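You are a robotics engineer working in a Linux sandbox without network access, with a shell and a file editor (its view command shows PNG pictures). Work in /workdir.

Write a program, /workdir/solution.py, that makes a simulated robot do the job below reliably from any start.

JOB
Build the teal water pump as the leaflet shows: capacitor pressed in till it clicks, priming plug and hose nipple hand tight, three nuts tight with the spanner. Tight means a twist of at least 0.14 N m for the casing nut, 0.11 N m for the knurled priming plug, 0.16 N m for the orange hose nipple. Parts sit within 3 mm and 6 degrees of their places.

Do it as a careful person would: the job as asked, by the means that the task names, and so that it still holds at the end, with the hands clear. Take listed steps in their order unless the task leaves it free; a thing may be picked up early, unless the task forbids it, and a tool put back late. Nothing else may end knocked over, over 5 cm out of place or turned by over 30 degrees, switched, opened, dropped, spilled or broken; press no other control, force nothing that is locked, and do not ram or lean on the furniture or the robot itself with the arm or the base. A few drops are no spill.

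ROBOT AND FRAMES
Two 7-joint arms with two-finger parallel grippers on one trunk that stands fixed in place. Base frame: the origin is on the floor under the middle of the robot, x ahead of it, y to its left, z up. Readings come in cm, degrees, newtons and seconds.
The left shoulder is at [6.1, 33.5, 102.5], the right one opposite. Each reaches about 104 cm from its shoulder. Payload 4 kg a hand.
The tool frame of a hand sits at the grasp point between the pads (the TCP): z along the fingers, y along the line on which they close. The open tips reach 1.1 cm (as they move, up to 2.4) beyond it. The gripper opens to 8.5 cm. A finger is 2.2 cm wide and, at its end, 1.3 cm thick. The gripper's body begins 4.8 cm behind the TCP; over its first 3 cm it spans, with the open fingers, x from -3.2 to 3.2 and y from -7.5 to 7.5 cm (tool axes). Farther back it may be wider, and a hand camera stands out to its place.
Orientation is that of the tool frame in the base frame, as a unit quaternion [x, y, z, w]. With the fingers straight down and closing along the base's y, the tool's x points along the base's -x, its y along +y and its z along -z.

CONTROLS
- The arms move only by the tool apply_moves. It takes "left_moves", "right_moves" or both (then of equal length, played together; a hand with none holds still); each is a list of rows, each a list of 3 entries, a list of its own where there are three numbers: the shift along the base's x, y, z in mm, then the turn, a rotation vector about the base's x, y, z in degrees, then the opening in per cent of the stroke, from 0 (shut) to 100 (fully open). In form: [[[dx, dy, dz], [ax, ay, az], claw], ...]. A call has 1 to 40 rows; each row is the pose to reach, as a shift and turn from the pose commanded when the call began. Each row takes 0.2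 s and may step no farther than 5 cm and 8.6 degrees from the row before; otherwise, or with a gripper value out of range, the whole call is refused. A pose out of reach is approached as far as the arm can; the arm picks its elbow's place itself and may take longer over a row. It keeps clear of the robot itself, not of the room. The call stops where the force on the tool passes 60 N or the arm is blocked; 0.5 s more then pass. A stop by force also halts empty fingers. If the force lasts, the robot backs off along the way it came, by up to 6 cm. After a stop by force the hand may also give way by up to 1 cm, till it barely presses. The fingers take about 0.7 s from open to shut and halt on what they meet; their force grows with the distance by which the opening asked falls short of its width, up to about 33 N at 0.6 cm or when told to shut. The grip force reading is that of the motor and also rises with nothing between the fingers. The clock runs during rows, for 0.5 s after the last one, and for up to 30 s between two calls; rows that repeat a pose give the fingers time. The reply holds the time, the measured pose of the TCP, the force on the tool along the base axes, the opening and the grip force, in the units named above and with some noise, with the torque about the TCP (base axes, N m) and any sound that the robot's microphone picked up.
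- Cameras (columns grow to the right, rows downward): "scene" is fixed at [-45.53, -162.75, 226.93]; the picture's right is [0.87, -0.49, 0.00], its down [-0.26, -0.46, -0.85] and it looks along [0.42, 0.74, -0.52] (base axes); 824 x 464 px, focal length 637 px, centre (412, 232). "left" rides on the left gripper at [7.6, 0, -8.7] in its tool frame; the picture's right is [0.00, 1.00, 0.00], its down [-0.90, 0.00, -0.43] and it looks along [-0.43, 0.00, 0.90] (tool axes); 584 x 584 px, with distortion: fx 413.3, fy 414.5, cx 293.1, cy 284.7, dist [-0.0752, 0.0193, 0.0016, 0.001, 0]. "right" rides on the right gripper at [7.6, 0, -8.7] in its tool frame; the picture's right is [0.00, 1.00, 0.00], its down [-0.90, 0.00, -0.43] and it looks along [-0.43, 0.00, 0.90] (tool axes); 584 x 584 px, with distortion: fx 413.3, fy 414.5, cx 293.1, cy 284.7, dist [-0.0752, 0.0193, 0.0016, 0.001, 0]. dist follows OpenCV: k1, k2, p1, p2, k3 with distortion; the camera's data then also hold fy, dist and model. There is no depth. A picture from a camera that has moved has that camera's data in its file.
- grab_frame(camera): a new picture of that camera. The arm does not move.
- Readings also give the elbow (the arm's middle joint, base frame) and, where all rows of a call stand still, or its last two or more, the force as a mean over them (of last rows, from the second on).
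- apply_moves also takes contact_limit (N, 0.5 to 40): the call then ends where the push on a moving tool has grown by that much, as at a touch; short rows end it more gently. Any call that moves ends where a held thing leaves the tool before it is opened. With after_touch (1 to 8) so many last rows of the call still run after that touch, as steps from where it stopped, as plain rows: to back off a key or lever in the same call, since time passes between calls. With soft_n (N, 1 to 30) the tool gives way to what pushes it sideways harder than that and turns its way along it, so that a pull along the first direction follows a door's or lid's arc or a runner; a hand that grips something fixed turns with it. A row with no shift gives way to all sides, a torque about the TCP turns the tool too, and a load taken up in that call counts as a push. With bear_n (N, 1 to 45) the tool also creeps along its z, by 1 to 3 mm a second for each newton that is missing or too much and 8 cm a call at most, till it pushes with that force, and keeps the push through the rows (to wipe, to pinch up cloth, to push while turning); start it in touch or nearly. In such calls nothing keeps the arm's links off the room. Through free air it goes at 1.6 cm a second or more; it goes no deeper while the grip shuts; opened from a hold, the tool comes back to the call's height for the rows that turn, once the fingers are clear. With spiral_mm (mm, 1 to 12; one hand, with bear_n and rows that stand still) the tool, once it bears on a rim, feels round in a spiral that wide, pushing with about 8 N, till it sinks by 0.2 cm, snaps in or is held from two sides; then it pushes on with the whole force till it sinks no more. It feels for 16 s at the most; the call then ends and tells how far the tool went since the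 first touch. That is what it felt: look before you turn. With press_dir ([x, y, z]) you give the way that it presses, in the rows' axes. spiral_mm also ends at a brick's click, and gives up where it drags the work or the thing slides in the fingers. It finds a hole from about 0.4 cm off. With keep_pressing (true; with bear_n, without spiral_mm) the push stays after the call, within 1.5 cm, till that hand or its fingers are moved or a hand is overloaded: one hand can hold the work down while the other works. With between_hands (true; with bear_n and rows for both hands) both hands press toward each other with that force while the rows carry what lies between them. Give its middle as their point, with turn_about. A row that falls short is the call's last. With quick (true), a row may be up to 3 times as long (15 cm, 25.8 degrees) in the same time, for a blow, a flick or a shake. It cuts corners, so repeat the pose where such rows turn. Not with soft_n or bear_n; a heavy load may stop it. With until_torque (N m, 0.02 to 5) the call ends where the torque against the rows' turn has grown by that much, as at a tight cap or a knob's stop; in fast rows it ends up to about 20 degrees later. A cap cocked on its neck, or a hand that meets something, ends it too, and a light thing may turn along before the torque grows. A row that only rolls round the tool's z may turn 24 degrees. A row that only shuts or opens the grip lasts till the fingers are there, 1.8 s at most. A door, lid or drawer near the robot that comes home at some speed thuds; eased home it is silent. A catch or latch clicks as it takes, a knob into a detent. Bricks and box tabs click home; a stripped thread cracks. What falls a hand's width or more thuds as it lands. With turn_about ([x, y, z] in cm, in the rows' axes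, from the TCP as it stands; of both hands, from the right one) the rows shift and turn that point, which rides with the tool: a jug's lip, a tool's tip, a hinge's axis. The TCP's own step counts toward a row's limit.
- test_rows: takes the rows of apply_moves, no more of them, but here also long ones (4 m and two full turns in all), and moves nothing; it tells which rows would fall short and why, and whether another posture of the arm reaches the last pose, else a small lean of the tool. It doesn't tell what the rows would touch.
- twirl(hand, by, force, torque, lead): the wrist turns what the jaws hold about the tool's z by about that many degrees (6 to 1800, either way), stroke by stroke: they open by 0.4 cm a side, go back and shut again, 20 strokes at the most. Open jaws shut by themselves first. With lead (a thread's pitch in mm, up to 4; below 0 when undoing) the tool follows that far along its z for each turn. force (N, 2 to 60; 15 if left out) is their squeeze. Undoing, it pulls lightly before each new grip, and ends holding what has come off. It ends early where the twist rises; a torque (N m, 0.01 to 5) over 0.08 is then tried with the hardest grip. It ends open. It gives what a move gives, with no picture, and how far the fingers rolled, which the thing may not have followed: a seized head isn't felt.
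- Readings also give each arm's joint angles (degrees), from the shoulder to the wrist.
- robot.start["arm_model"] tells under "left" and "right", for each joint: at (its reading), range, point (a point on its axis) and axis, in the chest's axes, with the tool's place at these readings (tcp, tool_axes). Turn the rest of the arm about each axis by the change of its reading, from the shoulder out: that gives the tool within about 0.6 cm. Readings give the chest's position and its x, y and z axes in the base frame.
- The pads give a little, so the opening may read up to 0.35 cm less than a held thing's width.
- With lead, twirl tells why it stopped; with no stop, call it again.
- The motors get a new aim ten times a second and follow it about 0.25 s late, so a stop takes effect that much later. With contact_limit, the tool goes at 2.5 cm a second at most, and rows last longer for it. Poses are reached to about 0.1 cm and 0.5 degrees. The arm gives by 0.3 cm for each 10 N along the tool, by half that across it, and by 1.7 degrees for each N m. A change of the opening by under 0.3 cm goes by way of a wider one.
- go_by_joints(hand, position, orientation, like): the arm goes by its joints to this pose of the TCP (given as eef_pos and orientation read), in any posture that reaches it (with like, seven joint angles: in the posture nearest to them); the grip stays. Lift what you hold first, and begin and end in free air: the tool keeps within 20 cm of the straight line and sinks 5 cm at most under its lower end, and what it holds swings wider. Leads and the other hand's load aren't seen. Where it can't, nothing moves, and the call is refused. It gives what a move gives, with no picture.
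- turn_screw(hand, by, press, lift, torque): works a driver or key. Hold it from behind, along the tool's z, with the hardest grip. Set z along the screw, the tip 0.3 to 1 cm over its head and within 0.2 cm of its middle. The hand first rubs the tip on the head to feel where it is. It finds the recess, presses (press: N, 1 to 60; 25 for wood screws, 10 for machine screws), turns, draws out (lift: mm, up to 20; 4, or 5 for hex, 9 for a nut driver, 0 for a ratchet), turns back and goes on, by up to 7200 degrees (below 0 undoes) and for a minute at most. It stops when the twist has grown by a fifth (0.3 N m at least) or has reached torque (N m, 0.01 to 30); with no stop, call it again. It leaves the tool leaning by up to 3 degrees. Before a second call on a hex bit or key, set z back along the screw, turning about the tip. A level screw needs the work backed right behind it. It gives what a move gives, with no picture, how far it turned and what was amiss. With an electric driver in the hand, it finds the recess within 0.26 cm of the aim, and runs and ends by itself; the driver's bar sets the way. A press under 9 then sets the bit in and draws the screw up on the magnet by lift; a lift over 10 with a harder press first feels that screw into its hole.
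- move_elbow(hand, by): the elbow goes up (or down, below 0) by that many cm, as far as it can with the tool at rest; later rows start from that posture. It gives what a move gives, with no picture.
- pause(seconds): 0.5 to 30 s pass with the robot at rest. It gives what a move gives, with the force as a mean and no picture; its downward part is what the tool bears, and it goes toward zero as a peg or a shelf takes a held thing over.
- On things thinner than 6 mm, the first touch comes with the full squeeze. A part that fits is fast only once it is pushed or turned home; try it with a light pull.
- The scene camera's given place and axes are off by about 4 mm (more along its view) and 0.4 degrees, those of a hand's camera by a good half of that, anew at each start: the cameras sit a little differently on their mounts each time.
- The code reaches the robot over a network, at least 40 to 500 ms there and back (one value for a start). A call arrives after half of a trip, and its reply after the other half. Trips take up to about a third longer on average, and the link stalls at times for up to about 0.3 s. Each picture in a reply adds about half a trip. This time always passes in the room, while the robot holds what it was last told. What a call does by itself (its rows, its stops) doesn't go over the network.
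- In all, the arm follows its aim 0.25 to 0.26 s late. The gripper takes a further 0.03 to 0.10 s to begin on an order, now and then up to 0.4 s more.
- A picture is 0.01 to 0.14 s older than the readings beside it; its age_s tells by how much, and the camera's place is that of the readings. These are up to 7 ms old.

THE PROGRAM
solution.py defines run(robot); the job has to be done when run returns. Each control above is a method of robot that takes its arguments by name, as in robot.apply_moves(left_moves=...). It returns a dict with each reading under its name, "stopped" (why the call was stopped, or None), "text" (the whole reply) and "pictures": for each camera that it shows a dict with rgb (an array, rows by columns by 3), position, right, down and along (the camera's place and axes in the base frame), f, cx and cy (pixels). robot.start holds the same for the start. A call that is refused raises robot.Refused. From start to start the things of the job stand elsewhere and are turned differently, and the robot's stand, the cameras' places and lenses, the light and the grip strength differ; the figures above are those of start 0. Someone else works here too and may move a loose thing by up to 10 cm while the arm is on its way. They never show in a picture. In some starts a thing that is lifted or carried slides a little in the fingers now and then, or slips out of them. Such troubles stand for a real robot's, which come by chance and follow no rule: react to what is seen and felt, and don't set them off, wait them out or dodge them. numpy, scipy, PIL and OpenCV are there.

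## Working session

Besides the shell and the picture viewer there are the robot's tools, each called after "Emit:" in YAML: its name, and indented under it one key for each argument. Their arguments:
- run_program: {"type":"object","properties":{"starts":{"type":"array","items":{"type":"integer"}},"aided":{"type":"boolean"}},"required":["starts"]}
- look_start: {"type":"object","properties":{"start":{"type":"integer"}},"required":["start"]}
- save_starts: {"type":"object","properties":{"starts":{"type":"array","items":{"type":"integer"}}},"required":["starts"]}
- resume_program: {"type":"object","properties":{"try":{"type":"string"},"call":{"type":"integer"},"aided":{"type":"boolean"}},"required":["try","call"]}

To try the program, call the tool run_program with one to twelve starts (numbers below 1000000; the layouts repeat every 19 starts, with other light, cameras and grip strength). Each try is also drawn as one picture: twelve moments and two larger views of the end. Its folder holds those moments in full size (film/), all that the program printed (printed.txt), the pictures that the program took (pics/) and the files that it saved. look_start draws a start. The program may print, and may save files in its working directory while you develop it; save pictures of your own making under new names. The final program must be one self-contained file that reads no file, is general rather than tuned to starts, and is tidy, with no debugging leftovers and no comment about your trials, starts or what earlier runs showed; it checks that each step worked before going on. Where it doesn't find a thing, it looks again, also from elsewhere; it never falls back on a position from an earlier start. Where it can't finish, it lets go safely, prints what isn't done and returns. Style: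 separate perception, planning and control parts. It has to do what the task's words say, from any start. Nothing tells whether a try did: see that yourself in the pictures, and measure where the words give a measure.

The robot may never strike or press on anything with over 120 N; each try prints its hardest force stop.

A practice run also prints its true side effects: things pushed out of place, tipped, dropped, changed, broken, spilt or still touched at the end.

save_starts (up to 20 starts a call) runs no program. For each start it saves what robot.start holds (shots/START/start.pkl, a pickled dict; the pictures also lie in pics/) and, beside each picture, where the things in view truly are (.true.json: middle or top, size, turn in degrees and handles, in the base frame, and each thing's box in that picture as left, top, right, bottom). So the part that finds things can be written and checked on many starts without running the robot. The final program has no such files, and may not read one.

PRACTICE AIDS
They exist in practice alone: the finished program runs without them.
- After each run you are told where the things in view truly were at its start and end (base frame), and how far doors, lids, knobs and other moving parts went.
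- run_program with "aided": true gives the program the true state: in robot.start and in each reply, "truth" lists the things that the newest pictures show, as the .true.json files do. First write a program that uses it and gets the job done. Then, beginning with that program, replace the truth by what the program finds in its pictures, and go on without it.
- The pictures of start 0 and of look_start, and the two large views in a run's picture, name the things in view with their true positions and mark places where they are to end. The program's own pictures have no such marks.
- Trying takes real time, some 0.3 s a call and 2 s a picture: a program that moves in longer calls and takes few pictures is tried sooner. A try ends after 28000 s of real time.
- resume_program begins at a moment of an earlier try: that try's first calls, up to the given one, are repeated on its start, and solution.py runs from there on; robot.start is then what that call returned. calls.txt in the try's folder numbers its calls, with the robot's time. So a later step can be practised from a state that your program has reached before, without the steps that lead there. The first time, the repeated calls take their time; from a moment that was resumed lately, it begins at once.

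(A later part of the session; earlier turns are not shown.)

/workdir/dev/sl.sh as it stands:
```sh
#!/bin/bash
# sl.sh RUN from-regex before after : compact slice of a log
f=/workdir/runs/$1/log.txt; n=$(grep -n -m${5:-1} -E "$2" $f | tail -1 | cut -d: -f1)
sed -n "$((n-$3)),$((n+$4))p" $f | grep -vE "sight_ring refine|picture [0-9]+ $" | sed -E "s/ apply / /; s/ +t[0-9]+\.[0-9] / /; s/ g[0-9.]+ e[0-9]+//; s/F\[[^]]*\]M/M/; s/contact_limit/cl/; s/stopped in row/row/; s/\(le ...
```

Emit:
run_program:
  starts: [100,101,102,103,104,105,106,107,108,109,110,111]
  aided: false

```text
start 100: the program ran to its end; ended at 2875 s after 1471 calls; force stops 0; side effects: none; picture: runs/034_start100/film.png
truly, at the start (base frame, cm): teal pump housing middle [75.6, 30.1, 81.4], turned -86.0 degrees; pump rotor middle [82.8, 52.4, 82.3], turned -98.0 degrees; pump bearing middle [58.5, 42.2, 75.5], turned -90.0 degrees; end shield middle [71.8, 44.7, 75.3], turned -90.0 degrees; red gasket middle [58.5, 51.4, 76.1], turned -90.0 degrees; shaft seal middle [58.5, 36.2, 75.7], turned -90.0 degrees; brass impeller middle [58.5, 29.2, 75.7], turned -90.0 degrees; teal pump casing middle [82.4, 14.0, 77.1], turned -81.0 degrees; pump capacitor middle [69.3, 4.0, 78.7], turned -83.0 degrees; casing nut middle [59.8, 14.7, 75.5], turned -85.0 degrees; casing nut middle [60.2, 10.2, 75.5], turned -85.0 degrees; casing nut middle [60.6, 5.7, 75.5], turned -85.0 degrees; knurled priming plug middle [67.7, 17.6, 76.1], turned -83.0 degrees; orange hose nipple middle [68.5, 11.2, 77.2], turned -83.0 degrees; pump parts board middle [58.5, 41.4, 75.0], turned -90.0 degrees; spanner middle [52.3, 15.2, 75.8], turned -99.0 degrees
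truly, at the end (base frame, cm): teal pump housing middle [69.4, 37.4, 81.4], turned -156.0 degrees; pump rotor middle [70.0, 36.0, 83.7], turned -161.0 degrees; end shield middle [70.4, 35.2, 86.1], turned -157.0 degrees; brass impeller middle [70.0, 36.0, 89.5], turned -155.0 degrees; teal pump casing middle [69.8, 34.8, 89.6], turned -156.0 degrees; pump capacitor middle [66.9, 43.0, 81.3], turned -150.0 degrees; casing nut middle [72.2, 30.9, 87.9], turned 105.0 degrees; casing nut middle [73.3, 40.5, 87.9], turned -143.0 degrees; casing nut middle [64.4, 36.7, 87.9], turned 164.0 degrees; knurled priming plug middle [66.7, 31.5, 91.9], turned -81.0 degrees; orange hose nipple middle [70.1, 36.0, 94.2], turned -79.0 degrees; spanner middle [52.3, 15.2, 75.8], turned -99.0 degrees; pump parts board middle [58.5, 41.4, 75.0], turned -90.0 degrees; spanner rest middle [52.3, 15.2, 74.8], turned -99.0 degrees; nut holder middle [60.2, 10.2, 74.7], turned -85.0 degrees; fittings holder middle [68.5, 10.5, 74.9], turned -83.0 degrees
going over the nuts again: the stud doesn't show through the ring
going over the nuts again: it doesn't get tight
The pump is built.
rss 421 real 5684 calls 1471 t 2875.4 cpu 172

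start 101: the program ran to its end; ended at 3580 s after 1724 calls; force stops 0; side effects: none; picture: runs/034_start101/film.png
truly, at the start (base frame, cm): teal pump housing middle [74.5, 31.2, 81.4], turned -88.0 degrees; pump rotor middle [83.6, 49.0, 82.3], turned -63.0 degrees; pump bearing middle [57.4, 44.7, 75.5], turned -89.0 degrees; end shield middle [71.8, 44.7, 75.3], turned -90.0 degrees; red gasket middle [57.1, 53.9, 76.1], turned -89.0 degrees; shaft seal middle [57.5, 38.7, 75.7], turned -89.0 degrees; brass impeller middle [57.7, 31.7, 75.7], turned -89.0 degrees; teal pump casing middle [80.7, 9.4, 77.1], turned -87.0 degrees; pump capacitor middle [68.9, 2.3, 78.7], turned -93.0 degrees; casing nut middle [62.4, 23.0, 75.5], turned -95.0 degrees; casing nut middle [62.0, 18.5, 75.5], turned -95.0 degrees; casing nut middle [61.6, 14.0, 75.5], turned -95.0 degrees; orange hose nipple middle [69.3, 9.5, 77.2], turned -93.0 degrees; left rim clip middle [56.8, -63.0, 74.8], turned to 110.0 degrees (shut 0.0, open 110.0); pump parts board middle [57.4, 43.9, 75.0], turned -89.0 degrees; front guard middle [62.0, -72.0, 76.8], turned -90.0 degrees
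truly, at the end (base frame, cm): teal pump housing middle [69.4, 37.6, 81.4], turned -157.0 degrees; pump rotor middle [70.0, 36.3, 83.7], turned -147.0 degrees; end shield middle [70.4, 35.4, 86.1], turned -157.0 degrees; brass impeller middle [70.0, 36.3, 89.5], turned -155.0 degrees; teal pump casing middle [69.8, 35.1, 89.6], turned -157.0 degrees; pump capacitor middle [67.0, 43.3, 81.3], turned -161.0 degrees; casing nut middle [64.5, 37.0, 87.9], turned 159.0 degrees; casing nut middle [73.4, 40.7, 87.9], turned -134.0 degrees; casing nut middle [72.2, 31.1, 87.9], turned 90.0 degrees; knurled priming plug middle [69.7, 15.9, 76.1], turned -93.0 degrees; orange hose nipple middle [69.3, 9.5, 77.2], turned -93.0 degrees; spanner middle [53.6, 17.1, 75.8], turned -93.0 degrees; spanner rest middle [53.7, 17.2, 74.8], turned -92.0 degrees; nut holder middle [62.0, 18.5, 74.7], turned -95.0 degrees; pump parts board middle [57.4, 43.9, 75.0], turned -89.0 degrees; fittings holder middle [69.3, 8.7, 74.9], turned -93.0 degrees
truly, parts that move: left rim clip turns from 0 (shut) to 110 (open) degrees: 110 at the start, 110 to 110 on the way, 110 at the end
fitting the end shield: the fingers did not close on it
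fitting the end shield: it was not where it had been
going over the nuts again: the stud doesn't show through the ring
going over the nuts again: the pump doesn't follow to its working place
going over the nuts again: the pump doesn't follow to its working place
going over the nuts again: the pump doesn't follow to its working place
going over the nuts again: the pump doesn't follow to its working place
going over the nuts again: the pump doesn't follow to its working place
going over the nuts again: the pump doesn't follow to its working place
going over the nuts again: the pump doesn't follow to its working place
going over the nuts again: the pump doesn't follow to its working place
going over the nuts again: the pump doesn't follow to its working place
going over the nuts again: the pump doesn't follow to its working place
Stopped (going over the nuts again goes on failing). Not done: going over the nuts again; putting the spanner back; screwing in the priming plug; screwing in the hose nipple
rss 417 real 5935 calls 1724 t 3580.3 cpu 265

start 102: the program ran to its end; ended at 2393 s after 1082 calls; force stops 0; side effects: none; picture: runs/034_start102/film.png
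truly, at the start (base frame, cm): teal pump housing middle [75.1, 30.7, 81.4], turned -94.0 degrees; pump rotor middle [84.8, 55.2, 82.3], turned -70.0 degrees; pump bearing middle [56.3, 43.4, 75.5], turned -88.0 degrees; end shield middle [70.5, 45.4, 75.3], turned -87.0 degrees; red gasket middle [56.0, 52.6, 76.1], turned -88.0 degrees; shaft seal middle [56.4, 37.4, 75.7], turned -88.0 degrees; brass impeller middle [56.6, 30.4, 75.7], turned -88.0 degrees; teal pump casing middle [81.2, 14.6, 77.1], turned -107.0 degrees; pump capacitor middle [69.4, 5.3, 78.7], turned -81.0 degrees; casing nut middle [60.7, 17.1, 75.5], turned -86.0 degrees; casing nut middle [61.1, 12.6, 75.5], turned -86.0 degrees; casing nut middle [61.4, 8.1, 75.5], turned -86.0 degrees; knurled priming plug middle [67.2, 18.8, 76.1], turned -81.0 degrees; orange hose nipple middle [68.3, 12.5, 77.2], turned -81.0 degrees; pump parts board middle [56.3, 42.6, 75.0], turned -88.0 degrees; spanner middle [54.1, 11.3, 75.8], turned -81.0 degrees
truly, at the end (base frame, cm): teal pump housing middle [69.4, 37.2, 81.4], turned -157.0 degrees; pump rotor middle [70.0, 35.8, 83.7], turned -150.0 degrees; end shield middle [70.4, 35.0, 86.1], turned -156.0 degrees; brass impeller middle [70.0, 35.9, 89.5], turned -157.0 degrees; teal pump casing middle [69.8, 34.6, 89.6], turned -157.0 degrees; pump capacitor middle [67.0, 42.8, 81.3], turned -147.0 degrees; casing nut middle [64.5, 36.5, 87.9], turned 159.0 degrees; casing nut middle [72.2, 30.7, 87.9], turned 97.0 degrees; casing nut middle [73.4, 40.3, 87.9], turned -140.0 degrees; knurled priming plug middle [66.7, 31.4, 91.9], turned -78.0 degrees; orange hose nipple middle [70.1, 35.9, 94.2], turned -76.0 degrees; pump parts board middle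 [56.3, 42.6, 75.0], turned -88.0 degrees; spanner middle [54.1, 11.3, 75.8], turned -81.0 degrees; spanner rest middle [54.1, 11.3, 74.8], turned -81.0 degrees; nut holder middle [61.1, 12.6, 74.7], turned -86.0 degrees; fittings holder middle [68.4, 11.7, 74.9], turned -81.0 degrees
fitting the impeller: it stops short of its seat
fitting the impeller: it stops short of its seat
The pump is built.
rss 426 real 5035 calls 1082 t 2392.8 cpu 162

start 103: the program ran to its end; ended at 2247 s after 877 calls; force stops 0; side effects: none; picture: runs/034_start103/film.png
truly, at the start (base frame, cm): teal pump housing middle [76.1, 30.5, 81.4], turned -95.0 degrees; pump rotor middle [85.3, 50.4, 82.3], turned -107.0 degrees; pump bearing middle [55.5, 40.8, 75.5], turned -94.0 degrees; end shield middle [71.3, 48.5, 75.3], turned -113.0 degrees; red gasket middle [56.2, 49.9, 76.1], turned -94.0 degrees; shaft seal middle [55.1, 34.8, 75.7], turned -94.0 degrees; brass impeller middle [54.6, 27.8, 75.7], turned -94.0 degrees; teal pump casing middle [80.7, 10.1, 77.1], turned -82.0 degrees; pump capacitor middle [69.7, 4.1, 78.7], turned -83.0 degrees; casing nut middle [62.0, 18.8, 75.5], turned -91.0 degrees; knurled priming plug middle [68.1, 17.7, 76.1], turned -83.0 degrees; orange hose nipple middle [68.9, 11.4, 77.2], turned -83.0 degrees; left rim clip middle [56.8, -63.0, 74.8], turned to 110.0 degrees (shut 0.0, open 110.0); front guard middle [62.0, -72.0, 76.8], turned -90.0 degrees; black test lead middle [62.4, -29.2, 74.2]; red test lead middle [62.4, -21.2, 74.2]
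truly, at the end (base frame, cm): teal pump housing middle [69.5, 37.0, 81.4], turned -156.0 degrees; pump rotor middle [70.2, 35.6, 83.7], turned -161.0 degrees; end shield middle [70.5, 34.8, 86.1], turned -157.0 degrees; brass impeller middle [70.1, 35.6, 89.5], turned -155.0 degrees; teal pump casing middle [69.9, 34.4, 89.7], turned -156.0 degrees; pump capacitor middle [67.0, 42.6, 81.3], turned -149.0 degrees; casing nut middle [64.6, 36.2, 87.9], turned -123.0 degrees; casing nut middle [72.4, 30.5, 87.9], turned 174.0 degrees; casing nut middle [73.4, 40.2, 87.9], turned -65.0 degrees; knurled priming plug middle [66.9, 31.1, 91.9], turned -81.0 degrees; orange hose nipple middle [70.2, 35.6, 94.2], turned -78.0 degrees; pump parts board middle [55.5, 39.9, 75.0], turned -94.0 degrees; nut holder middle [61.9, 14.3, 74.7], turned -91.0 degrees; spanner middle [56.3, 4.7, 75.8], turned -92.0 degrees; fittings holder middle [68.9, 10.6, 74.9], turned -83.0 degrees; spanner rest middle [56.3, 4.7, 74.8], turned -92.0 degrees
truly, parts that move: left rim clip turns from 0 (shut) to 110 (open) degrees: 110 at the start, 110 to 110 on the way, 110 at the end; door turns from 0 (shut) to 100 (open) degrees: 0 at the start, 0 to 0 on the way, 0 at the end
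The pump is built.
rss 423 real 4704 calls 877 t 2246.4 cpu 145

start 104: the program ran to its end; ended at 2445 s after 1192 calls; force stops 0; side effects: none; picture: runs/034_start104/film.png
truly, at the start (base frame, cm): teal pump housing middle [73.0, 30.4, 81.4], turned -87.0 degrees; pump rotor middle [83.0, 51.7, 82.3], turned -93.0 degrees; pump bearing middle [55.6, 42.2, 75.5], turned -94.0 degrees; end shield middle [71.8, 44.7, 75.3], turned -90.0 degrees; red gasket middle [56.2, 51.4, 76.1], turned -94.0 degrees; shaft seal middle [55.3, 36.2, 75.7], turned -94.0 degrees; brass impeller middle [54.9, 29.2, 75.7], turned -94.0 degrees; teal pump casing middle [80.3, 13.1, 77.1], turned -101.0 degrees; pump capacitor middle [68.8, 6.0, 78.7], turned -83.0 degrees; casing nut middle [61.3, 17.1, 75.5], turned -89.0 degrees; casing nut middle [61.4, 12.6, 75.5], turned -89.0 degrees; casing nut middle [61.5, 8.1, 75.5], turned -89.0 degrees; knurled priming plug middle [67.2, 19.6, 76.1], turned -83.0 degrees; orange hose nipple middle [67.9, 13.3, 77.2], turned -83.0 degrees; pump parts board middle [55.6, 41.4, 75.0], turned -94.0 degrees; spanner middle [54.0, 9.1, 75.8], turned -102.0 degrees
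truly, at the end (base frame, cm): teal pump housing middle [69.6, 36.4, 81.4], turned -156.0 degrees; pump rotor middle [70.2, 35.0, 83.7], turned -160.0 degrees; end shield middle [70.6, 34.2, 86.1], turned -156.0 degrees; brass impeller middle [70.2, 35.0, 89.5], turned -154.0 degrees; teal pump casing middle [70.0, 33.8, 89.6], turned -156.0 degrees; pump capacitor middle [67.1, 42.0, 81.3], turned -150.0 degrees; casing nut middle [64.7, 35.6, 87.9], turned 165.0 degrees; casing nut middle [72.5, 29.9, 87.9], turned 97.0 degrees; casing nut middle [73.5, 39.6, 87.9], turned -137.0 degrees; knurled priming plug middle [67.0, 30.5, 91.9], turned -82.0 degrees; orange hose nipple middle [70.3, 35.1, 94.2], turned -79.0 degrees; pump parts board middle [55.6, 41.4, 75.0], turned -94.0 degrees; nut holder middle [61.4, 12.6, 74.7], turned -89.0 degrees; spanner middle [54.0, 9.1, 75.8], turned -102.0 degrees; spanner rest middle [54.0, 9.1, 74.8], turned -102.0 degrees; fittings holder middle [68.0, 12.4, 74.9], turned -83.0 degrees
going over the nuts again: the spanner has shifted in the fingers
The pump is built.
rss 415 real 5298 calls 1192 t 2445.2 cpu 157

start 105: the program ran to its end; ended at 4206 s after 1882 calls; force stops 0; side effects: pm shield was dropped, not set down; picture: runs/034_start105/film.png
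truly, at the start (base frame, cm): teal pump housing middle [76.6, 29.7, 81.4], turned -90.0 degrees; pump rotor middle [84.5, 49.6, 82.3], turned -118.0 degrees; pump bearing middle [56.9, 42.2, 75.5], turned -98.0 degrees; end shield middle [71.8, 44.7, 75.3], turned -90.0 degrees; red gasket middle [58.2, 51.3, 76.1], turned -98.0 degrees; shaft seal middle [56.1, 36.3, 75.7], turned -98.0 degrees; brass impeller middle [55.1, 29.3, 75.7], turned -98.0 degrees; teal pump casing middle [80.9, 13.5, 77.1], turned -96.0 degrees; pump capacitor middle [68.0, 5.2, 78.7], turned -88.0 degrees; casing nut middle [61.5, 17.2, 75.5], turned -90.0 degrees; casing nut middle [61.5, 12.7, 75.5], turned -90.0 degrees; casing nut middle [61.5, 8.2, 75.5], turned -90.0 degrees; knurled priming plug middle [67.5, 18.9, 76.1], turned -88.0 degrees; orange hose nipple middle [67.7, 12.5, 77.2], turned -88.0 degrees; left rim clip middle [56.8, -63.0, 74.8], turned to 110.0 degrees (shut 0.0, open 110.0); pump parts board middle [56.8, 41.4, 75.0], turned -98.0 degrees
truly, at the end (base frame, cm): teal pump housing middle [69.6, 37.5, 81.4], turned -167.0 degrees; pump rotor middle [70.0, 36.1, 83.7], turned -172.0 degrees; end shield middle [70.2, 35.1, 86.1], turned -167.0 degrees; brass impeller middle [70.0, 36.1, 89.5], turned -165.0 degrees; teal pump casing middle [69.5, 34.9, 89.6], turned -166.0 degrees; pump capacitor middle [68.2, 43.5, 81.3], turned -165.0 degrees; casing nut middle [71.3, 30.6, 87.9], turned 84.0 degrees; casing nut middle [64.6, 37.7, 87.9], turned 151.0 degrees; casing nut middle [74.0, 39.9, 87.9], turned -150.0 degrees; knurled priming plug middle [66.0, 32.2, 91.9], turned -84.0 degrees; orange hose nipple middle [70.0, 36.1, 94.2], turned -96.0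 degrees; pump parts board middle [56.2, 41.6, 75.0], turned -96.0 degrees; spanner middle [54.6, 11.0, 75.8], turned -106.0 degrees; spanner rest middle [54.6, 10.9, 74.8], turned -106.0 degrees; nut holder middle [61.4, 12.7, 74.7], turned -90.0 degrees; fittings holder middle [67.7, 11.7, 74.9], turned -88.0 degrees
truly, parts that move: left rim clip turns from 0 (shut) to 110 (open) degrees: 110 at the start, 110 to 110 on the way, 110 at the end
fitting the end shield: it slipped out of the fingers
fitting the end shield: the fingers did not close on it
fitting the end shield: the fingers did not close on it
fitting the end shield: it slipped out of the fingers
fitting the end shield: it slipped out of the fingers
fitting the gasket: it was not where it had been
fitting the gasket: it slipped out of the fingers
fitting the gasket: the fingers did not close on it
fitting the gasket: it was not where it had been
fitting the gasket: the fingers did not close on it
fitting the gasket: it was not where it had been
fitting the gasket: the fingers did not close on it
fitting the gasket: the fingers did not close on it
fitting the gasket: the fingers did not close on it
fitting the gasket: the fingers did not close on it
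fitting the gasket: the fingers did not close on it
fitting the impeller: it was not where it had been
The pump is built.
rss 414 real 7029 calls 1880 t 4205.8 cpu 589

start 106: the program ran to its end; ended at 3070 s after 1274 calls; force stops 0; side effects: none; picture: runs/034_start106/film.png
truly, at the start (base frame, cm): teal pump housing middle [75.7, 29.9, 81.4], turned -88.0 degrees; pump rotor middle [85.0, 55.0, 82.3], turned -98.0 degrees; pump bearing middle [58.0, 46.8, 75.5], turned -90.0 degrees; end shield middle [73.0, 44.1, 75.3], turned -93.0 degrees; red gasket middle [58.0, 56.0, 76.1], turned -90.0 degrees; shaft seal middle [58.0, 40.8, 75.7], turned -90.0 degrees; brass impeller middle [58.0, 33.8, 75.7], turned -90.0 degrees; teal pump casing middle [81.6, 14.4, 77.1], turned -99.0 degrees; pump capacitor middle [68.9, 4.3, 78.7], turned -87.0 degrees; casing nut middle [61.9, 14.1, 75.5], turned -91.0 degrees; casing nut middle [61.8, 9.6, 75.5], turned -91.0 degrees; casing nut middle [61.7, 5.1, 75.5], turned -91.0 degrees; knurled priming plug middle [68.2, 18.0, 76.1], turned -87.0 degrees; orange hose nipple middle [68.5, 11.6, 77.2], turned -87.0 degrees; pump parts board middle [58.0, 46.0, 75.0], turned -90.0 degrees; red test lead middle [62.4, -5.2, 74.2]
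truly, at the end (base frame, cm): teal pump housing middle [70.5, 37.3, 81.4], turned 175.0 degrees; pump rotor middle [70.4, 35.8, 83.7], turned 170.0 degrees; end shield middle [70.3, 34.9, 86.1], turned 175.0 degrees; brass impeller middle [70.3, 35.8, 89.5], turned 176.0 degrees; teal pump casing middle [69.6, 34.8, 89.7], turned 176.0 degrees; pump capacitor middle [71.0, 43.4, 81.3], turned 97.0 degrees; casing nut middle [69.9, 30.2, 87.9], turned -153.0 degrees; casing nut middle [75.4, 38.2, 87.9], turned -34.0 degrees; casing nut middle [65.7, 39.0, 87.9], turned -152.0 degrees; knurled priming plug middle [65.4, 33.4, 91.9], turned -86.0 degrees; orange hose nipple middle [70.4, 35.8, 94.2], turned -115.0 degrees; spanner middle [54.5, 20.4, 75.8], turned -92.0 degrees; spanner rest middle [54.6, 20.4, 74.8], turned -91.0 degrees; pump parts board middle [58.0, 46.0, 75.0], turned -90.0 degrees; nut holder middle [60.1, 9.3, 74.7], turned -77.0 degrees; fittings holder middle [68.8, 9.7, 74.9], turned -89.0 degrees
fitting the capacitor: it slipped out of the fingers
fitting the capacitor: the fingers did not close on it
fitting the capacitor: the fingers did not close on it
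running down nut 1: it was not where it had been
running down nut 2: it was not where it had been
screwing in the priming plug: it was not where it had been
screwing in the hose nipple: it was not where it had been
The pump is built.
rss 433 real 5303 calls 1274 t 3070.2 cpu 294

start 107: the program ran to its end; ended at 2334 s after 971 calls; force stops 0; side effects: none; picture: runs/034_start107/film.png
truly, at the start (base frame, cm): teal pump housing middle [76.1, 29.7, 81.4], turned -90.0 degrees; pump rotor middle [81.4, 55.6, 82.3], turned -92.0 degrees; pump bearing middle [57.3, 39.3, 75.5], turned -86.0 degrees; end shield middle [75.5, 44.1, 75.3], turned -91.0 degrees; red gasket middle [56.7, 48.5, 76.1], turned -86.0 degrees; shaft seal middle [57.8, 33.4, 75.7], turned -86.0 degrees; brass impeller middle [58.2, 26.4, 75.7], turned -86.0 degrees; teal pump casing middle [80.7, 12.2, 77.1], turned -66.0 degrees; pump capacitor middle [68.3, 5.3, 78.7], turned -86.0 degrees; casing nut middle [61.5, 17.2, 75.5], turned -90.0 degrees; casing nut middle [61.5, 12.7, 75.5], turned -90.0 degrees; casing nut middle [61.5, 8.2, 75.5], turned -90.0 degrees; knurled priming plug middle [67.4, 19.0, 76.1], turned -86.0 degrees; orange hose nipple middle [67.8, 12.6, 77.2], turned -86.0 degrees; pump parts board middle [57.4, 38.5, 75.0], turned -86.0 degrees; spanner middle [55.6, 8.2, 75.8], turned -84.0 degrees
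truly, at the end (base frame, cm): teal pump housing middle [69.8, 37.2, 81.4], turned -162.0 degrees; pump rotor middle [70.3, 35.8, 83.7], turned -163.0 degrees; brass impeller middle [70.2, 35.8, 89.5], turned -159.0 degrees; teal pump casing middle [69.9, 34.6, 89.7], turned -163.0 degrees; pump capacitor middle [68.0, 43.1, 81.3], turned -158.0 degrees; casing nut middle [74.1, 39.9, 87.9], turned -74.0 degrees; casing nut middle [72.0, 30.5, 87.9], turned 169.0 degrees; casing nut middle [64.8, 37.0, 87.9], turned -129.0 degrees; knurled priming plug middle [66.5, 31.7, 91.9], turned -91.0 degrees; orange hose nipple middle [70.3, 35.8, 94.2], turned -91.0 degrees; pump parts board middle [57.4, 38.6, 75.0], turned -86.0 degrees; nut holder middle [61.5, 12.7, 74.7], turned -90.0 degrees; spanner middle [55.6, 8.3, 75.8], turned -85.0 degrees; spanner rest middle [55.6, 8.2, 74.8], turned -84.0 degrees; fittings holder middle [67.8, 11.8, 74.9], turned -86.0 degrees; black test lead middle [62.4, -29.2, 74.2]
tightening nut 1: the stud doesn't show through the ring
The pump is built.
rss 422 real 4800 calls 971 t 2333.9 cpu 160

start 108: the program ran to its end; ended at 1889 s after 813 calls; force stops 0; side effects: none; picture: runs/034_start108/film.png
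truly, at the start (base frame, cm): teal pump housing middle [75.6, 30.5, 81.4], turned -88.0 degrees; pump rotor middle [83.2, 49.0, 82.3], turned -80.0 degrees; pump bearing middle [58.7, 41.2, 75.5], turned -91.0 degrees; end shield middle [71.8, 44.7, 75.3], turned -90.0 degrees; red gasket middle [58.8, 50.4, 76.1], turned -91.0 degrees; shaft seal middle [58.6, 35.2, 75.7], turned -91.0 degrees; brass impeller middle [58.5, 28.2, 75.7], turned -91.0 degrees; teal pump casing middle [82.1, 15.0, 77.1], turned -83.0 degrees; pump capacitor middle [71.4, 6.1, 78.7], turned -78.0 degrees; casing nut middle [61.0, 14.2, 75.5], turned -88.0 degrees; casing nut middle [61.2, 9.7, 75.5], turned -88.0 degrees; casing nut middle [61.3, 5.2, 75.5], turned -88.0 degrees; knurled priming plug middle [68.7, 19.5, 76.1], turned -78.0 degrees; orange hose nipple middle [70.0, 13.3, 77.2], turned -78.0 degrees; pump parts board middle [58.7, 40.4, 75.0], turned -91.0 degrees; spanner middle [55.0, 5.6, 75.8], turned -96.0 degrees
truly, at the end (base frame, cm): teal pump housing middle [69.5, 37.0, 81.4], turned -155.0 degrees; pump rotor middle [70.1, 35.7, 83.7], turned -147.0 degrees; brass impeller middle [70.1, 35.7, 89.5], turned -154.0 degrees; teal pump casing middle [70.0, 34.5, 89.7], turned -154.0 degrees; pump capacitor middle [66.9, 42.6, 81.3], turned -144.0 degrees; casing nut middle [73.3, 40.3, 87.9], turned -65.0 degrees; casing nut middle [72.5, 30.6, 87.9], turned 179.0 degrees; casing nut middle [64.6, 36.2, 87.9], turned -122.0 degrees; knurled priming plug middle [67.0, 31.1, 91.9], turned -76.0 degrees; orange hose nipple middle [70.2, 35.7, 94.2], turned -74.0 degrees; pump parts board middle [58.7, 40.3, 75.0], turned -91.0 degrees; nut holder middle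 [61.2, 9.7, 74.7], turned -88.0 degrees; spanner middle [55.0, 5.6, 75.8], turned -96.0 degrees; spanner rest middle [55.0, 5.6, 74.8], turned -96.0 degrees; fittings holder middle [70.1, 12.5, 74.9], turned -78.0 degrees; black test lead middle [62.4, -29.2, 74.2]
The pump is built.
rss 419 real 4061 calls 813 t 1888.7 cpu 147

start 109: the program ran to its end; ended at 1914 s after 798 calls; force stops 0; side effects: none; picture: runs/034_start109/film.png
truly, at the start (base frame, cm): teal pump housing middle [74.2, 30.6, 81.4], turned -93.0 degrees; pump rotor middle [81.2, 56.4, 82.3], turned -81.0 degrees; pump bearing middle [54.8, 40.5, 75.5], turned -90.0 degrees; end shield middle [77.1, 44.7, 75.3], turned -88.0 degrees; red gasket middle [54.7, 49.7, 76.1], turned -90.0 degrees; shaft seal middle [54.8, 34.5, 75.7], turned -90.0 degrees; brass impeller middle [54.9, 27.5, 75.7], turned -90.0 degrees; teal pump casing middle [80.3, 8.5, 77.1], turned -68.0 degrees; pump capacitor middle [67.7, 5.6, 78.7], turned -94.0 degrees; casing nut middle [60.8, 17.9, 75.5], turned -99.0 degrees; casing nut middle [60.1, 13.4, 75.5], turned -99.0 degrees; casing nut middle [59.4, 9.0, 75.5], turned -99.0 degrees; knurled priming plug middle [68.6, 19.3, 76.1], turned -94.0 degrees; orange hose nipple middle [68.2, 12.9, 77.2], turned -94.0 degrees; pump parts board middle [54.8, 39.7, 75.0], turned -90.0 degrees; spanner middle [54.3, 9.6, 75.8], turned -87.0 degrees
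truly, at the end (base frame, cm): teal pump housing middle [69.4, 37.2, 81.4], turned -156.0 degrees; pump rotor middle [70.0, 35.9, 83.7], turned -150.0 degrees; end shield middle [70.4, 35.0, 86.1], turned -156.0 degrees; brass impeller middle [69.9, 35.9, 89.5], turned -152.0 degrees; teal pump casing middle [69.7, 34.7, 89.7], turned -157.0 degrees; pump capacitor middle [66.9, 42.9, 81.3], turned -160.0 degrees; casing nut middle [64.4, 36.5, 87.9], turned -121.0 degrees; casing nut middle [72.3, 30.8, 87.9], turned 175.0 degrees; casing nut middle [73.3, 40.4, 87.9], turned -69.0 degrees; knurled priming plug middle [68.6, 19.3, 76.1], turned -94.0 degrees; orange hose nipple middle [68.2, 12.9, 77.2], turned -94.0 degrees; pump parts board middle [54.8, 39.7, 75.0], turned -90.0 degrees; nut holder middle [60.0, 13.3, 74.7], turned -99.0 degrees; spanner middle [54.2, 9.6, 75.8], turned -88.0 degrees; spanner rest middle [54.3, 9.6, 74.8], turned -87.0 degrees; fittings holder middle [68.2, 12.1, 74.9], turned -94.0 degrees
running down nut 3: it stops short of its seat
running down nut 3: it stops short of its seat
going over the nuts again: the stud doesn't show through the ring
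going over the nuts again: a place is out of the arm's reach
going over the nuts again: a place is out of the arm's reach
going over the nuts again: a place is out of the arm's reach
going over the nuts again: a place is out of the arm's reach
going over the nuts again: a place is out of the arm's reach
going over the nuts again: a place is out of the arm's reach
going over the nuts again: a place is out of the arm's reach
going over the nuts again: a place is out of the arm's reach
going over the nuts again: a place is out of the arm's reach
going over the nuts again: a place is out of the arm's reach
going over the nuts again: a place is out of the arm's reach
going over the nuts again: a place is out of the arm's reach
going over the nuts again: a place is out of the arm's reach
Stopped (going over the nuts again goes on failing). Not done: going over the nuts again; putting the spanner back; screwing in the priming plug; screwing in the hose nipple
rss 424 real 3954 calls 798 t 1913.7 cpu 165

start 110: the program ran to its end; ended at 1845 s after 701 calls; force stops 0; side effects: pm shield was dropped, not set down; picture: runs/034_start110/film.png
truly, at the start (base frame, cm): teal pump housing middle [77.5, 31.1, 81.4], turned -87.0 degrees; pump rotor middle [74.0, 55.4, 82.3], turned -93.0 degrees; pump bearing middle [57.1, 46.1, 75.5], turned -91.0 degrees; end shield middle [71.8, 44.7, 75.3], turned -90.0 degrees; red gasket middle [57.3, 55.3, 76.1], turned -91.0 degrees; shaft seal middle [57.0, 40.1, 75.7], turned -91.0 degrees; brass impeller middle [56.8, 33.1, 75.7], turned -91.0 degrees; teal pump casing middle [82.2, 15.3, 77.1], turned -88.0 degrees; pump capacitor middle [68.3, 3.2, 78.7], turned -92.0 degrees; casing nut middle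 [61.5, 24.5, 75.5], turned -84.0 degrees; casing nut middle [62.0, 20.0, 75.5], turned -84.0 degrees; casing nut middle [62.5, 15.6, 75.5], turned -84.0 degrees; knurled priming plug middle [68.7, 16.9, 76.1], turned -92.0 degrees; orange hose nipple middle [68.5, 10.5, 77.2], turned -92.0 degrees; pump parts board middle [57.1, 45.3, 75.0], turned -91.0 degrees; spanner middle [54.1, 19.7, 75.8], turned -105.0 degrees
truly, at the end (base frame, cm): teal pump housing middle [72.3, 30.2, 81.4], turned -89.0 degrees; end shield middle [56.8, 9.4, 75.3], turned 111.0 degrees; red gasket middle [56.9, 55.4, 76.1], turned -91.0 degrees; brass impeller middle [56.5, 33.1, 75.7], turned -91.0 degrees; teal pump casing middle [82.2, 15.3, 77.1], turned -88.0 degrees; pump capacitor middle [66.2, 30.1, 81.3], turned -92.0 degrees; casing nut middle [61.7, 24.6, 75.5], turned -73.0 degrees; casing nut middle [62.1, 20.0, 75.5], turned -80.0 degrees; casing nut middle [62.5, 15.7, 75.5], turned -86.0 degrees; knurled priming plug middle [70.1, 17.0, 76.1], turned -57.0 degrees; orange hose nipple middle [73.9, 19.6, 75.6], turned -21.0 degrees; spanner middle [55.2, 17.9, 75.8], turned -150.0 degrees; spanner rest middle [54.1, 19.8, 74.8], turned -105.0 degrees; nut holder middle [62.0, 20.1, 74.7], turned -84.0 degrees; pump parts board middle [56.5, 45.4, 75.0], turned -90.0 degrees; fittings holder middle [74.1, 11.0, 74.9], turned -56.0 degrees
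fitting the end shield: it slipped out of the fingers
fitting the end shield: the hand met something on its way
fitting the end shield: it doesn't stay upright
Stopped (the end shield is not to be had). Not done: fitting the end shield; fitting the gasket; fitting the shaft seal; fitting the impeller; fitting the casing; running down nut 1; running down nut 2; running down nut 3; turning the nuts finger tight; tightening nut 1; tightening nut 2; tightening nut 3; going over the nuts again; putting the spanner back; screwing in the priming plug; screwing in the hose nipple
rss 403 real 2866 calls 701 t 1845.4 cpu 576

start 111: the program ran to its end; ended at 2636 s after 1241 calls; force stops 0; side effects: none; picture: runs/034_start111/film.png
truly, at the start (base frame, cm): teal pump housing middle [76.0, 30.7, 81.4], turned -86.0 degrees; pump rotor middle [83.3, 46.7, 82.3], turned -98.0 degrees; pump bearing middle [57.5, 42.9, 75.5], turned -88.0 degrees; end shield middle [71.8, 44.7, 75.3], turned -90.0 degrees; red gasket middle [57.3, 52.1, 76.1], turned -88.0 degrees; shaft seal middle [57.7, 36.9, 75.7], turned -88.0 degrees; brass impeller middle [57.9, 29.9, 75.7], turned -88.0 degrees; teal pump casing middle [82.9, 11.0, 77.1], turned -80.0 degrees; pump capacitor middle [69.9, 2.8, 78.7], turned -91.0 degrees; casing nut middle [63.2, 16.1, 75.5], turned -91.0 degrees; casing nut middle [63.1, 11.6, 75.5], turned -91.0 degrees; casing nut middle [63.0, 7.1, 75.5], turned -91.0 degrees; knurled priming plug middle [70.3, 16.5, 76.1], turned -91.0 degrees; orange hose nipple middle [70.1, 10.1, 77.2], turned -91.0 degrees; pump parts board middle [57.6, 42.1, 75.0], turned -88.0 degrees; spanner middle [56.0, 9.0, 75.8], turned -88.0 degrees
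truly, at the end (base frame, cm): teal pump housing middle [69.7, 37.3, 81.4], turned -155.0 degrees; pump rotor middle [70.3, 36.0, 83.7], turned -160.0 degrees; brass impeller middle [70.3, 36.0, 89.5], turned -154.0 degrees; teal pump casing middle [70.1, 34.8, 89.6], turned -155.0 degrees; pump capacitor middle [67.1, 42.9, 81.3], turned -157.0 degrees; casing nut middle [72.6, 30.9, 87.9], turned 99.0 degrees; casing nut middle [73.5, 40.6, 87.9], turned -140.0 degrees; casing nut middle [64.7, 36.5, 87.9], turned 157.0 degrees; knurled priming plug middle [67.1, 31.5, 91.9], turned -100.0 degrees; orange hose nipple middle [70.4, 36.1, 94.2], turned -88.0 degrees; pump parts board middle [57.6, 42.1, 75.0], turned -88.0 degrees; spanner middle [55.8, 9.1, 75.8], turned -89.0 degrees; nut holder middle [63.1, 11.6, 74.7], turned -91.0 degrees; spanner rest middle [56.0, 9.0, 74.8], turned -88.0 degrees; fittings holder middle [70.0, 9.3, 74.9], turned -91.0 degrees; black test lead middle [62.4, -29.2, 74.2]
fitting the bearing: it slipped out of the fingers
fitting the bearing: a move was cut short
fitting the casing: the pump doesn't follow to its working place
tightening nut 3: the spanner has shifted in the fingers
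The pump is built.
rss 422 real 5617 calls 1241 t 2635.8 cpu 176
```

```bash
cd /workdir; W=200 dev/sl.sh 034_start109 "stud doesn't show" 26 16; W=200 dev/sl.sh 034_start101 "stud doesn't show" 26 36
```

```text
 t-0.018 f13.72
#732 [10] [0.0,0.0,14.6] r0.0 c0 {'cl': 2.5} -> [58.14,40.58,91.39] y-33.8 l0.8 F[-0.5,-0.8,-1.2] T[0.01,-0.03,-0.03] w1.35 
#733 [8] [0.0,0.0,40.0] r0.0 c0 {'cl': 14} -> [58.07,40.54,95.4] y-33.8 l0.8 F[-0.4,1.2,0.2] T[0.0,-0.01,0.02] w1.35 
    tighten TURNED [22.5, 25.5, 22.5] call 733 real 3791
STEP 16 going over the nuts again call 733 real 3791 cpu 141
    tighten spanner_sweep [ -75.7 -145.7]
#734 [1] [-0.6,-1.3,15.0] r0.2 c0 -> [58.01,40.54,96.83] y-33.8 l0.9 F[0.3,0.5,-1.3] T[-0.02,0.0,0.02] w1.35 
#735 go_by -> [70.34,23.58,96.87] y74.1 l1.0 F[-0.2,-0.7,-1.0] T[0.02,0.01,0.0] w1.35 
#736 [11] [0.0,0.0,-54.8] r0.0 c0 {'cl': 12} -> [70.33,23.6,91.39] y74.1 l1.0 F[0.5,-1.0,-0.4] T[0.01,0.02,0.0] w1.35 
    check_hold in_hand spanner (72.37,30.89,89.19) y-105.6 l0.4 change p[-0.03  0.02 -0.  ] r[0.1 0.  0.3] s0.48
    aim_ring sight_ring corner 28.9 askew 14.6 miss [-0.02 -0.03 -0.3 ]
#739 [3] [18.9,-2.8,0.0] r14.6 c0 -> [72.27,23.37,91.47] y88.9 l1.1 F[0.2,0.0,-0.5] T[0.03,0.01,-0.01] w1.35 
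#740 [4] [-0.2,-0.2,-0.0] r0.0 c0 -> [72.27,23.38,91.45] y88.9 l1.1 M[0.06,-0.46,-0.73] T[0.02,-0.02,-0.03] w1.35 
    aim_ring sight_ring None
#743 [2] [0.5,0.6,54.8] r0.2 c0 -> [72.3,23.53,96.93] y88.9 l1.1 F[-0.3,-0.4,-0.6] T[0.01,-0.05,-0.04] w1.35 
#744 go_by -> [62.92,29.01,103.78] y0.1 l25.4 F[0.4,-0.8,-0.8] T[0.01,-0.01,0.01] w1.35 
    find_pump detect pump (70.01,35.98,74.01) y-5.5 l0.0 s0.38
    find_pump refine (70.00,35.98,74.01) y-125.9 l0.0 d[-0.  0.  0.] dy-0.4 s0.32
PRINT going over the nuts again: the stud doesn't show through the ring
#747 go_by -> [54.17,9.71,98.91] y91.5 l1.5 F[0.3,0.2,-0.8] T[0.0,0.0,-0.01] w1.35 
#748 [37] [0.0,0.0,-183.6] r0.0 c0 {'cl': 12} -> [54.22,9.6,80.57] y91.5 l1.5 F[0.0,-0.3,-1.2] T[0.03,0.0,0.0] w1.35 
    check_hold in_hand spanner (54.05,17.13,78.33) y-87.8 l0.7 change p[ 0.03  0.05 -0.01] r[ 0.2 -0.4  0.5] s0.56
#751 [5] [-1.1,0.1,-18.5] r0.7 c0 -> [54.04,9.63,78.8] y91.0 l0.8 M[0.01,-0.07,-0.71] T[0.0,0.03,-0.01] w1.35 
#752 [4] [0.3,0.2,-0.6] r0.0 c0 -> [54.16,9.71,78.67] y91.0 l0.8 M[0.22,-0.42,-0.87] T[0.03,0.02,0.01] w1.35 
#753 [4] [-0.5,-0.3,0.1] r0.0 c0 -> [54.12,9.6,78.75] y91.0 l0.8 M[-0.05,-0.03,-0.71] T[-0.01,-0.03,0.0] w1.35 
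#754 [4] [-0.2,0.4,-0.3] r0.0 c0 -> [54.06,9.61,78.61] y91.0 l0.8 M[-0.17,0.22,-0.9] T[0.0,-0.01,0.0] w1.35 
#755 [12] [-0.0,-0.0,-12.0] r0.0 c0 {'cl': 5} -> [54.09,9.71,77.57] y90.9 l0.6 F[-1.5,0.0,0.9] T[0.16,0.05,0.02] w1.35 
#756 [2] [0.0,0.0,0.0] r0.0 c24 -> [54.05,9.73,77.39] y90.9 l0.6 M[0.08,-0.05,0.38] T[0.02,-0.01,0.0] w2.05 
#757 [8] [0.0,0.0,40.0] r0.0 c24 {'cl': 8} -> [54.09,9.63,81.41] y90.9 l0.5 F[-0.9,0.5,0.7] T[-0.01,0.02,0.0] w2.05 
#758 [6] [0.5,-0.7,154.9] r0.4 c24 -> [54.29,9.75,96.97] y90.9 l0.5 F[0.4,-0.5,-1.3] T[0.02,0.0,0.02] w2.05 
#759 go_by -> [66.87,36.04,103.67] y0.2 l25.5 F[1.0,1.2,-1.1] T[-0.01,-0.05,-0.01] w2.05 
    find_pump detect pump (69.97,35.99,74.01) y54.3 l0.0 s0.36
    find_pump refine (69.97,35.99,74.01) y174.2 l0.0 d[ 0. -0.  0.] dy-0.0 s0.39

#951 [4] [0.2,-3.7,0.0] r2.9 c0 -> [57.12,36.15,89.7] y6.0 l1.2 M[-2.02,-0.07,-0.55] T[0.0,0.05,0.05] w1.37 
    pull True t0.040
#952 [4] [-0.6,-0.4,0.0] r0.3 c0 -> [57.1,36.1,89.75] y6.3 l1.1 M[0.88,1.57,-0.99] T[0.04,0.03,0.16] w1.37  t0.050
#953 [4] [0.3,0.0,0.0] r0.4 c0 -> [57.1,36.1,89.72] y6.3 l1.1 M[-0.1,0.17,-0.97] T[0.0,0.01,0.02] w1.37  t0.007 f13.66
#954 [10] [0.0,0.0,15.2] r0.0 c0 {'cl': 2.5} -> [57.13,36.04,91.27] y6.6 l1.1 F[0.2,-0.1,-0.8] T[0.01,0.0,0.0] w1.37 
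#955 [8] [0.0,0.0,40.0] r0.0 c0 {'cl': 14} -> [57.12,36.01,95.31] y6.8 l1.1 F[-0.3,-0.2,-1.7] T[-0.01,0.01,-0.03] w1.37 
    tighten TURNED [60.0, 52.5, 76.5] call 955 real 4594
STEP 16 going over the nuts again call 955 real 4594 cpu 172
    tighten spanner_sweep [ -75.1 -145.1]
#956 [1] [-0.2,-2.5,17.1] r1.5 c0 -> [57.11,35.78,97.06] y8.3 l0.9 F[-0.8,-0.1,-0.4] T[0.0,-0.02,0.02] w1.37 
#957 go_by -> [70.63,23.98,96.87] y75.6 l0.8 F[-0.6,-0.2,-1.2] T[0.01,-0.02,-0.02] w1.37 
#958 [12] [0.0,0.0,-57.6] r0.0 c0 {'cl': 12} -> [70.62,24.01,91.2] y75.5 l0.9 F[-0.2,0.6,-0.7] T[-0.01,-0.01,-0.03] w1.37 
    check_hold in_hand spanner (72.48,31.29,89.30) y-104.4 l0.2 change p[ 0.05 -0.01  0.06] r[-0.1  0.2  0.8] s0.54
    aim_ring sight_ring None
#961 [2] [0.3,0.2,57.6] r0.1 c0 -> [70.52,24.03,97.0] y75.6 l0.8 F[0.3,0.3,-1.4] T[0.0,0.01,-0.01] w1.37 
#962 go_by -> [62.97,29.49,103.75] y0.1 l25.3 F[-0.2,-0.6,-1.0] T[-0.01,-0.01,0.03] w1.37 
    find_pump detect pump (70.16,36.36,74.08) y-6.3 l0.0 s0.45
    find_pump refine (70.16,36.36,74.08) y-6.3 l0.0 d[-0.  0.  0.] dy0.0 s0.45
PRINT going over the nuts again: the stud doesn't show through the ring
#965 go_by -> [53.62,17.42,98.79] y86.5 l1.0 F[-0.2,0.3,-1.3] T[0.04,0.03,-0.04] w1.37 
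#966 [37] [0.0,0.0,-184.6] r0.0 c0 {'cl': 12} -> [53.58,17.39,80.29] y87.1 l1.1 F[-0.6,0.1,0.0] T[0.05,0.02,0.01] w1.37 
    check_hold in_hand spanner (53.99,24.90,78.33) y-91.8 l0.4 change p[-0.01 -0.   -0.08] r[-0.2  0.   1. ] s0.57
#969 [5] [-1.4,-0.0,-17.1] r1.0 c0 -> [53.5,17.4,78.53] y86.1 l1.3 M[-0.01,0.28,-0.85] T[0.03,-0.03,-0.01] w1.37 
#970 [12] [-0.0,-0.0,-12.0] r0.0 c0 {'cl': 5} -> [53.49,17.35,77.48] y86.1 l1.3 F[0.2,0.5,3.0] T[-0.01,0.03,-0.03] w1.37 
#971 [2] [0.0,0.0,0.0] r0.0 c24 -> [53.47,17.35,77.34] y86.1 l1.3 M[-0.11,-0.14,0.27] T[0.04,-0.02,0.02] w2.11 
#972 [8] [0.0,0.0,40.0] r0.0 c24 {'cl': 8} -> [53.5,17.38,81.44] y86.0 l1.3 F[0.2,-0.4,-0.3] T[-0.01,0.0,0.01] w2.11 
#973 [6] [0.3,-0.2,155.8] r0.2 c24 -> [53.47,17.41,97.03] y86.1 l1.3 F[-0.4,0.1,-0.5] T[0.0,-0.01,0.02] w2.11 
#974 go_by -> [67.01,36.37,103.66] y-0.1 l25.4 F[-0.7,0.7,-0.1] T[0.0,-0.02,-0.03] w2.11 
    find_pump detect pump (70.12,36.39,74.08) y52.6 l0.0 s0.38
    find_pump refine (70.12,36.39,74.08) y52.6 l0.0 d[-0. -0.  0.] dy0.0 s0.38
#977 go_by -> [64.83,31.98,100.25] y22.0 l15.7 F[0.4,-0.7,-0.3] T[0.01,0.02,-0.03] w2.11 
#978 go_by -> [62.64,27.71,96.91] y42.0 l28.1 F[1.4,0.5,0.4] T[0.0,0.1,0.01] w2.11 
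#979 [21] [0.0,0.0,-102.5] r0.0 c24 {'cl': 12} -> [62.51,27.73,86.56] y42.3 l28.1 F[0.0,-0.1,-0.3] T[0.03,-0.02,0.0] w2.11 
#980 [2] [0.0,0.0,0.0] r0.0 c64 -> [62.51,27.72,86.65] y42.3 l28.1 M[0.08,-0.03,-0.05] T[-0.02,0.05,0.02] w5.51 
#981 [14] [24.4,22.0,-61.8] r0.0 c64 {'cl': 10} -> [65.08,29.83,80.51] y42.3 l28.2 F[0.1,0.3,0.6] T[0.01,0.0,0.0] w5.51 
#982 [2] [0.0,0.0,0.0] r0.0 c0 -> [65.06,29.83,80.5] y42.3 l28.2 M[-0.05,-0.15,-0.07] T[0.0,-0.01,0.02] w0.01 
#983 [2] [0.0,0.0,0.0] r0.0 c64 -> [65.06,29.83,80.5] y42.3 l28.2 M[-0.07,0.32,0.05] T[-0.01,0.05,0.03] w5.51 
#984 [6] [0.5,-0.7,164.3] r0.3 c64 -> [65.07,29.86,96.91] y42.2 l28.2 F[-0.1,0.1,-0.6] T[-0.02,-0.04,-0.02] w5.51 
#985 go_by -> [66.07,33.19,100.35] y23.0 l17.6 F[-0.3,-0.3,0.6] T[0.03,-0.01,0.03] w5.51 
#986 go_by -> [66.97,36.37,103.7] y-0.1 l25.5 F[-1.1,0.6,0.1] T[-0.02,-0.03,-0.03] w5.51 
    find_pump detect pump (70.13,36.39,74.08) y52.8 l0.0 s0.40 | (64.32,33.35,74.08) y41.6 l0.0 s0.05
    find_pump refine (70.13,36.39,74.08) y52.8 l0.0 d[-0. -0.  0.] dy-0.0 s0.40
#989 go_by -> [66.98,36.37,103.7] y0.1 l25.5 F[0.4,-1.1,-0.1] T[0.0,-0.02,-0.05] w5.51 
    find_pump detect pump (70.13,36.39,74.08) y52.8 l0.0 s0.40 | (64.32,33.35,74.08) y41.6 l0.0 s0.05
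    find_pump refine (70.13,36.39,74.08) y52.8 l0.0 d[-0. -0.  0.] dy-0.0 s0.40
#992 go_by -> [64.83,31.98,100.33] y22.2 l16.2 F[-0.6,0.7,0.5] T[0.01,-0.01,0.02] w5.51 
#993 go_by -> [62.62,27.72,96.93] y42.4 l28.2 F[-1.0,0.0,0.0] T[0.0,0.01,-0.03] w5.51 
#994 [21] [0.0,0.0,-102.5] r0.0 c64 {'cl': 12} -> [62.67,27.63,86.64] y42.4 l28.2 F[0.0,-0.1,0.1] T[-0.01,0.01,0.01] w5.51 
#995 [2] [0.0,0.0,0.0] r0.0 c64 -> [62.67,27.61,86.67] y42.4 l28.2 M[-0.02,-0.07,0.09] T[0.0,-0.03,-0.05] w5.51 
#996 [14] [24.3,22.1,-61.8] r0.0 c64 {'cl': 10} -> [65.01,29.89,80.53] y42.4 l28.2 F[-0.6,-1.7,0.2] T[0.0,0.01,0.0] w5.51 
#997 [2] [0.0,0.0,0.0] r0.0 c0 -> [65.0,29.88,80.53] y42.4 l28.2 M[0.01,-0.08,0.12] T[0.01,0.01,0.0] w0.02 
```

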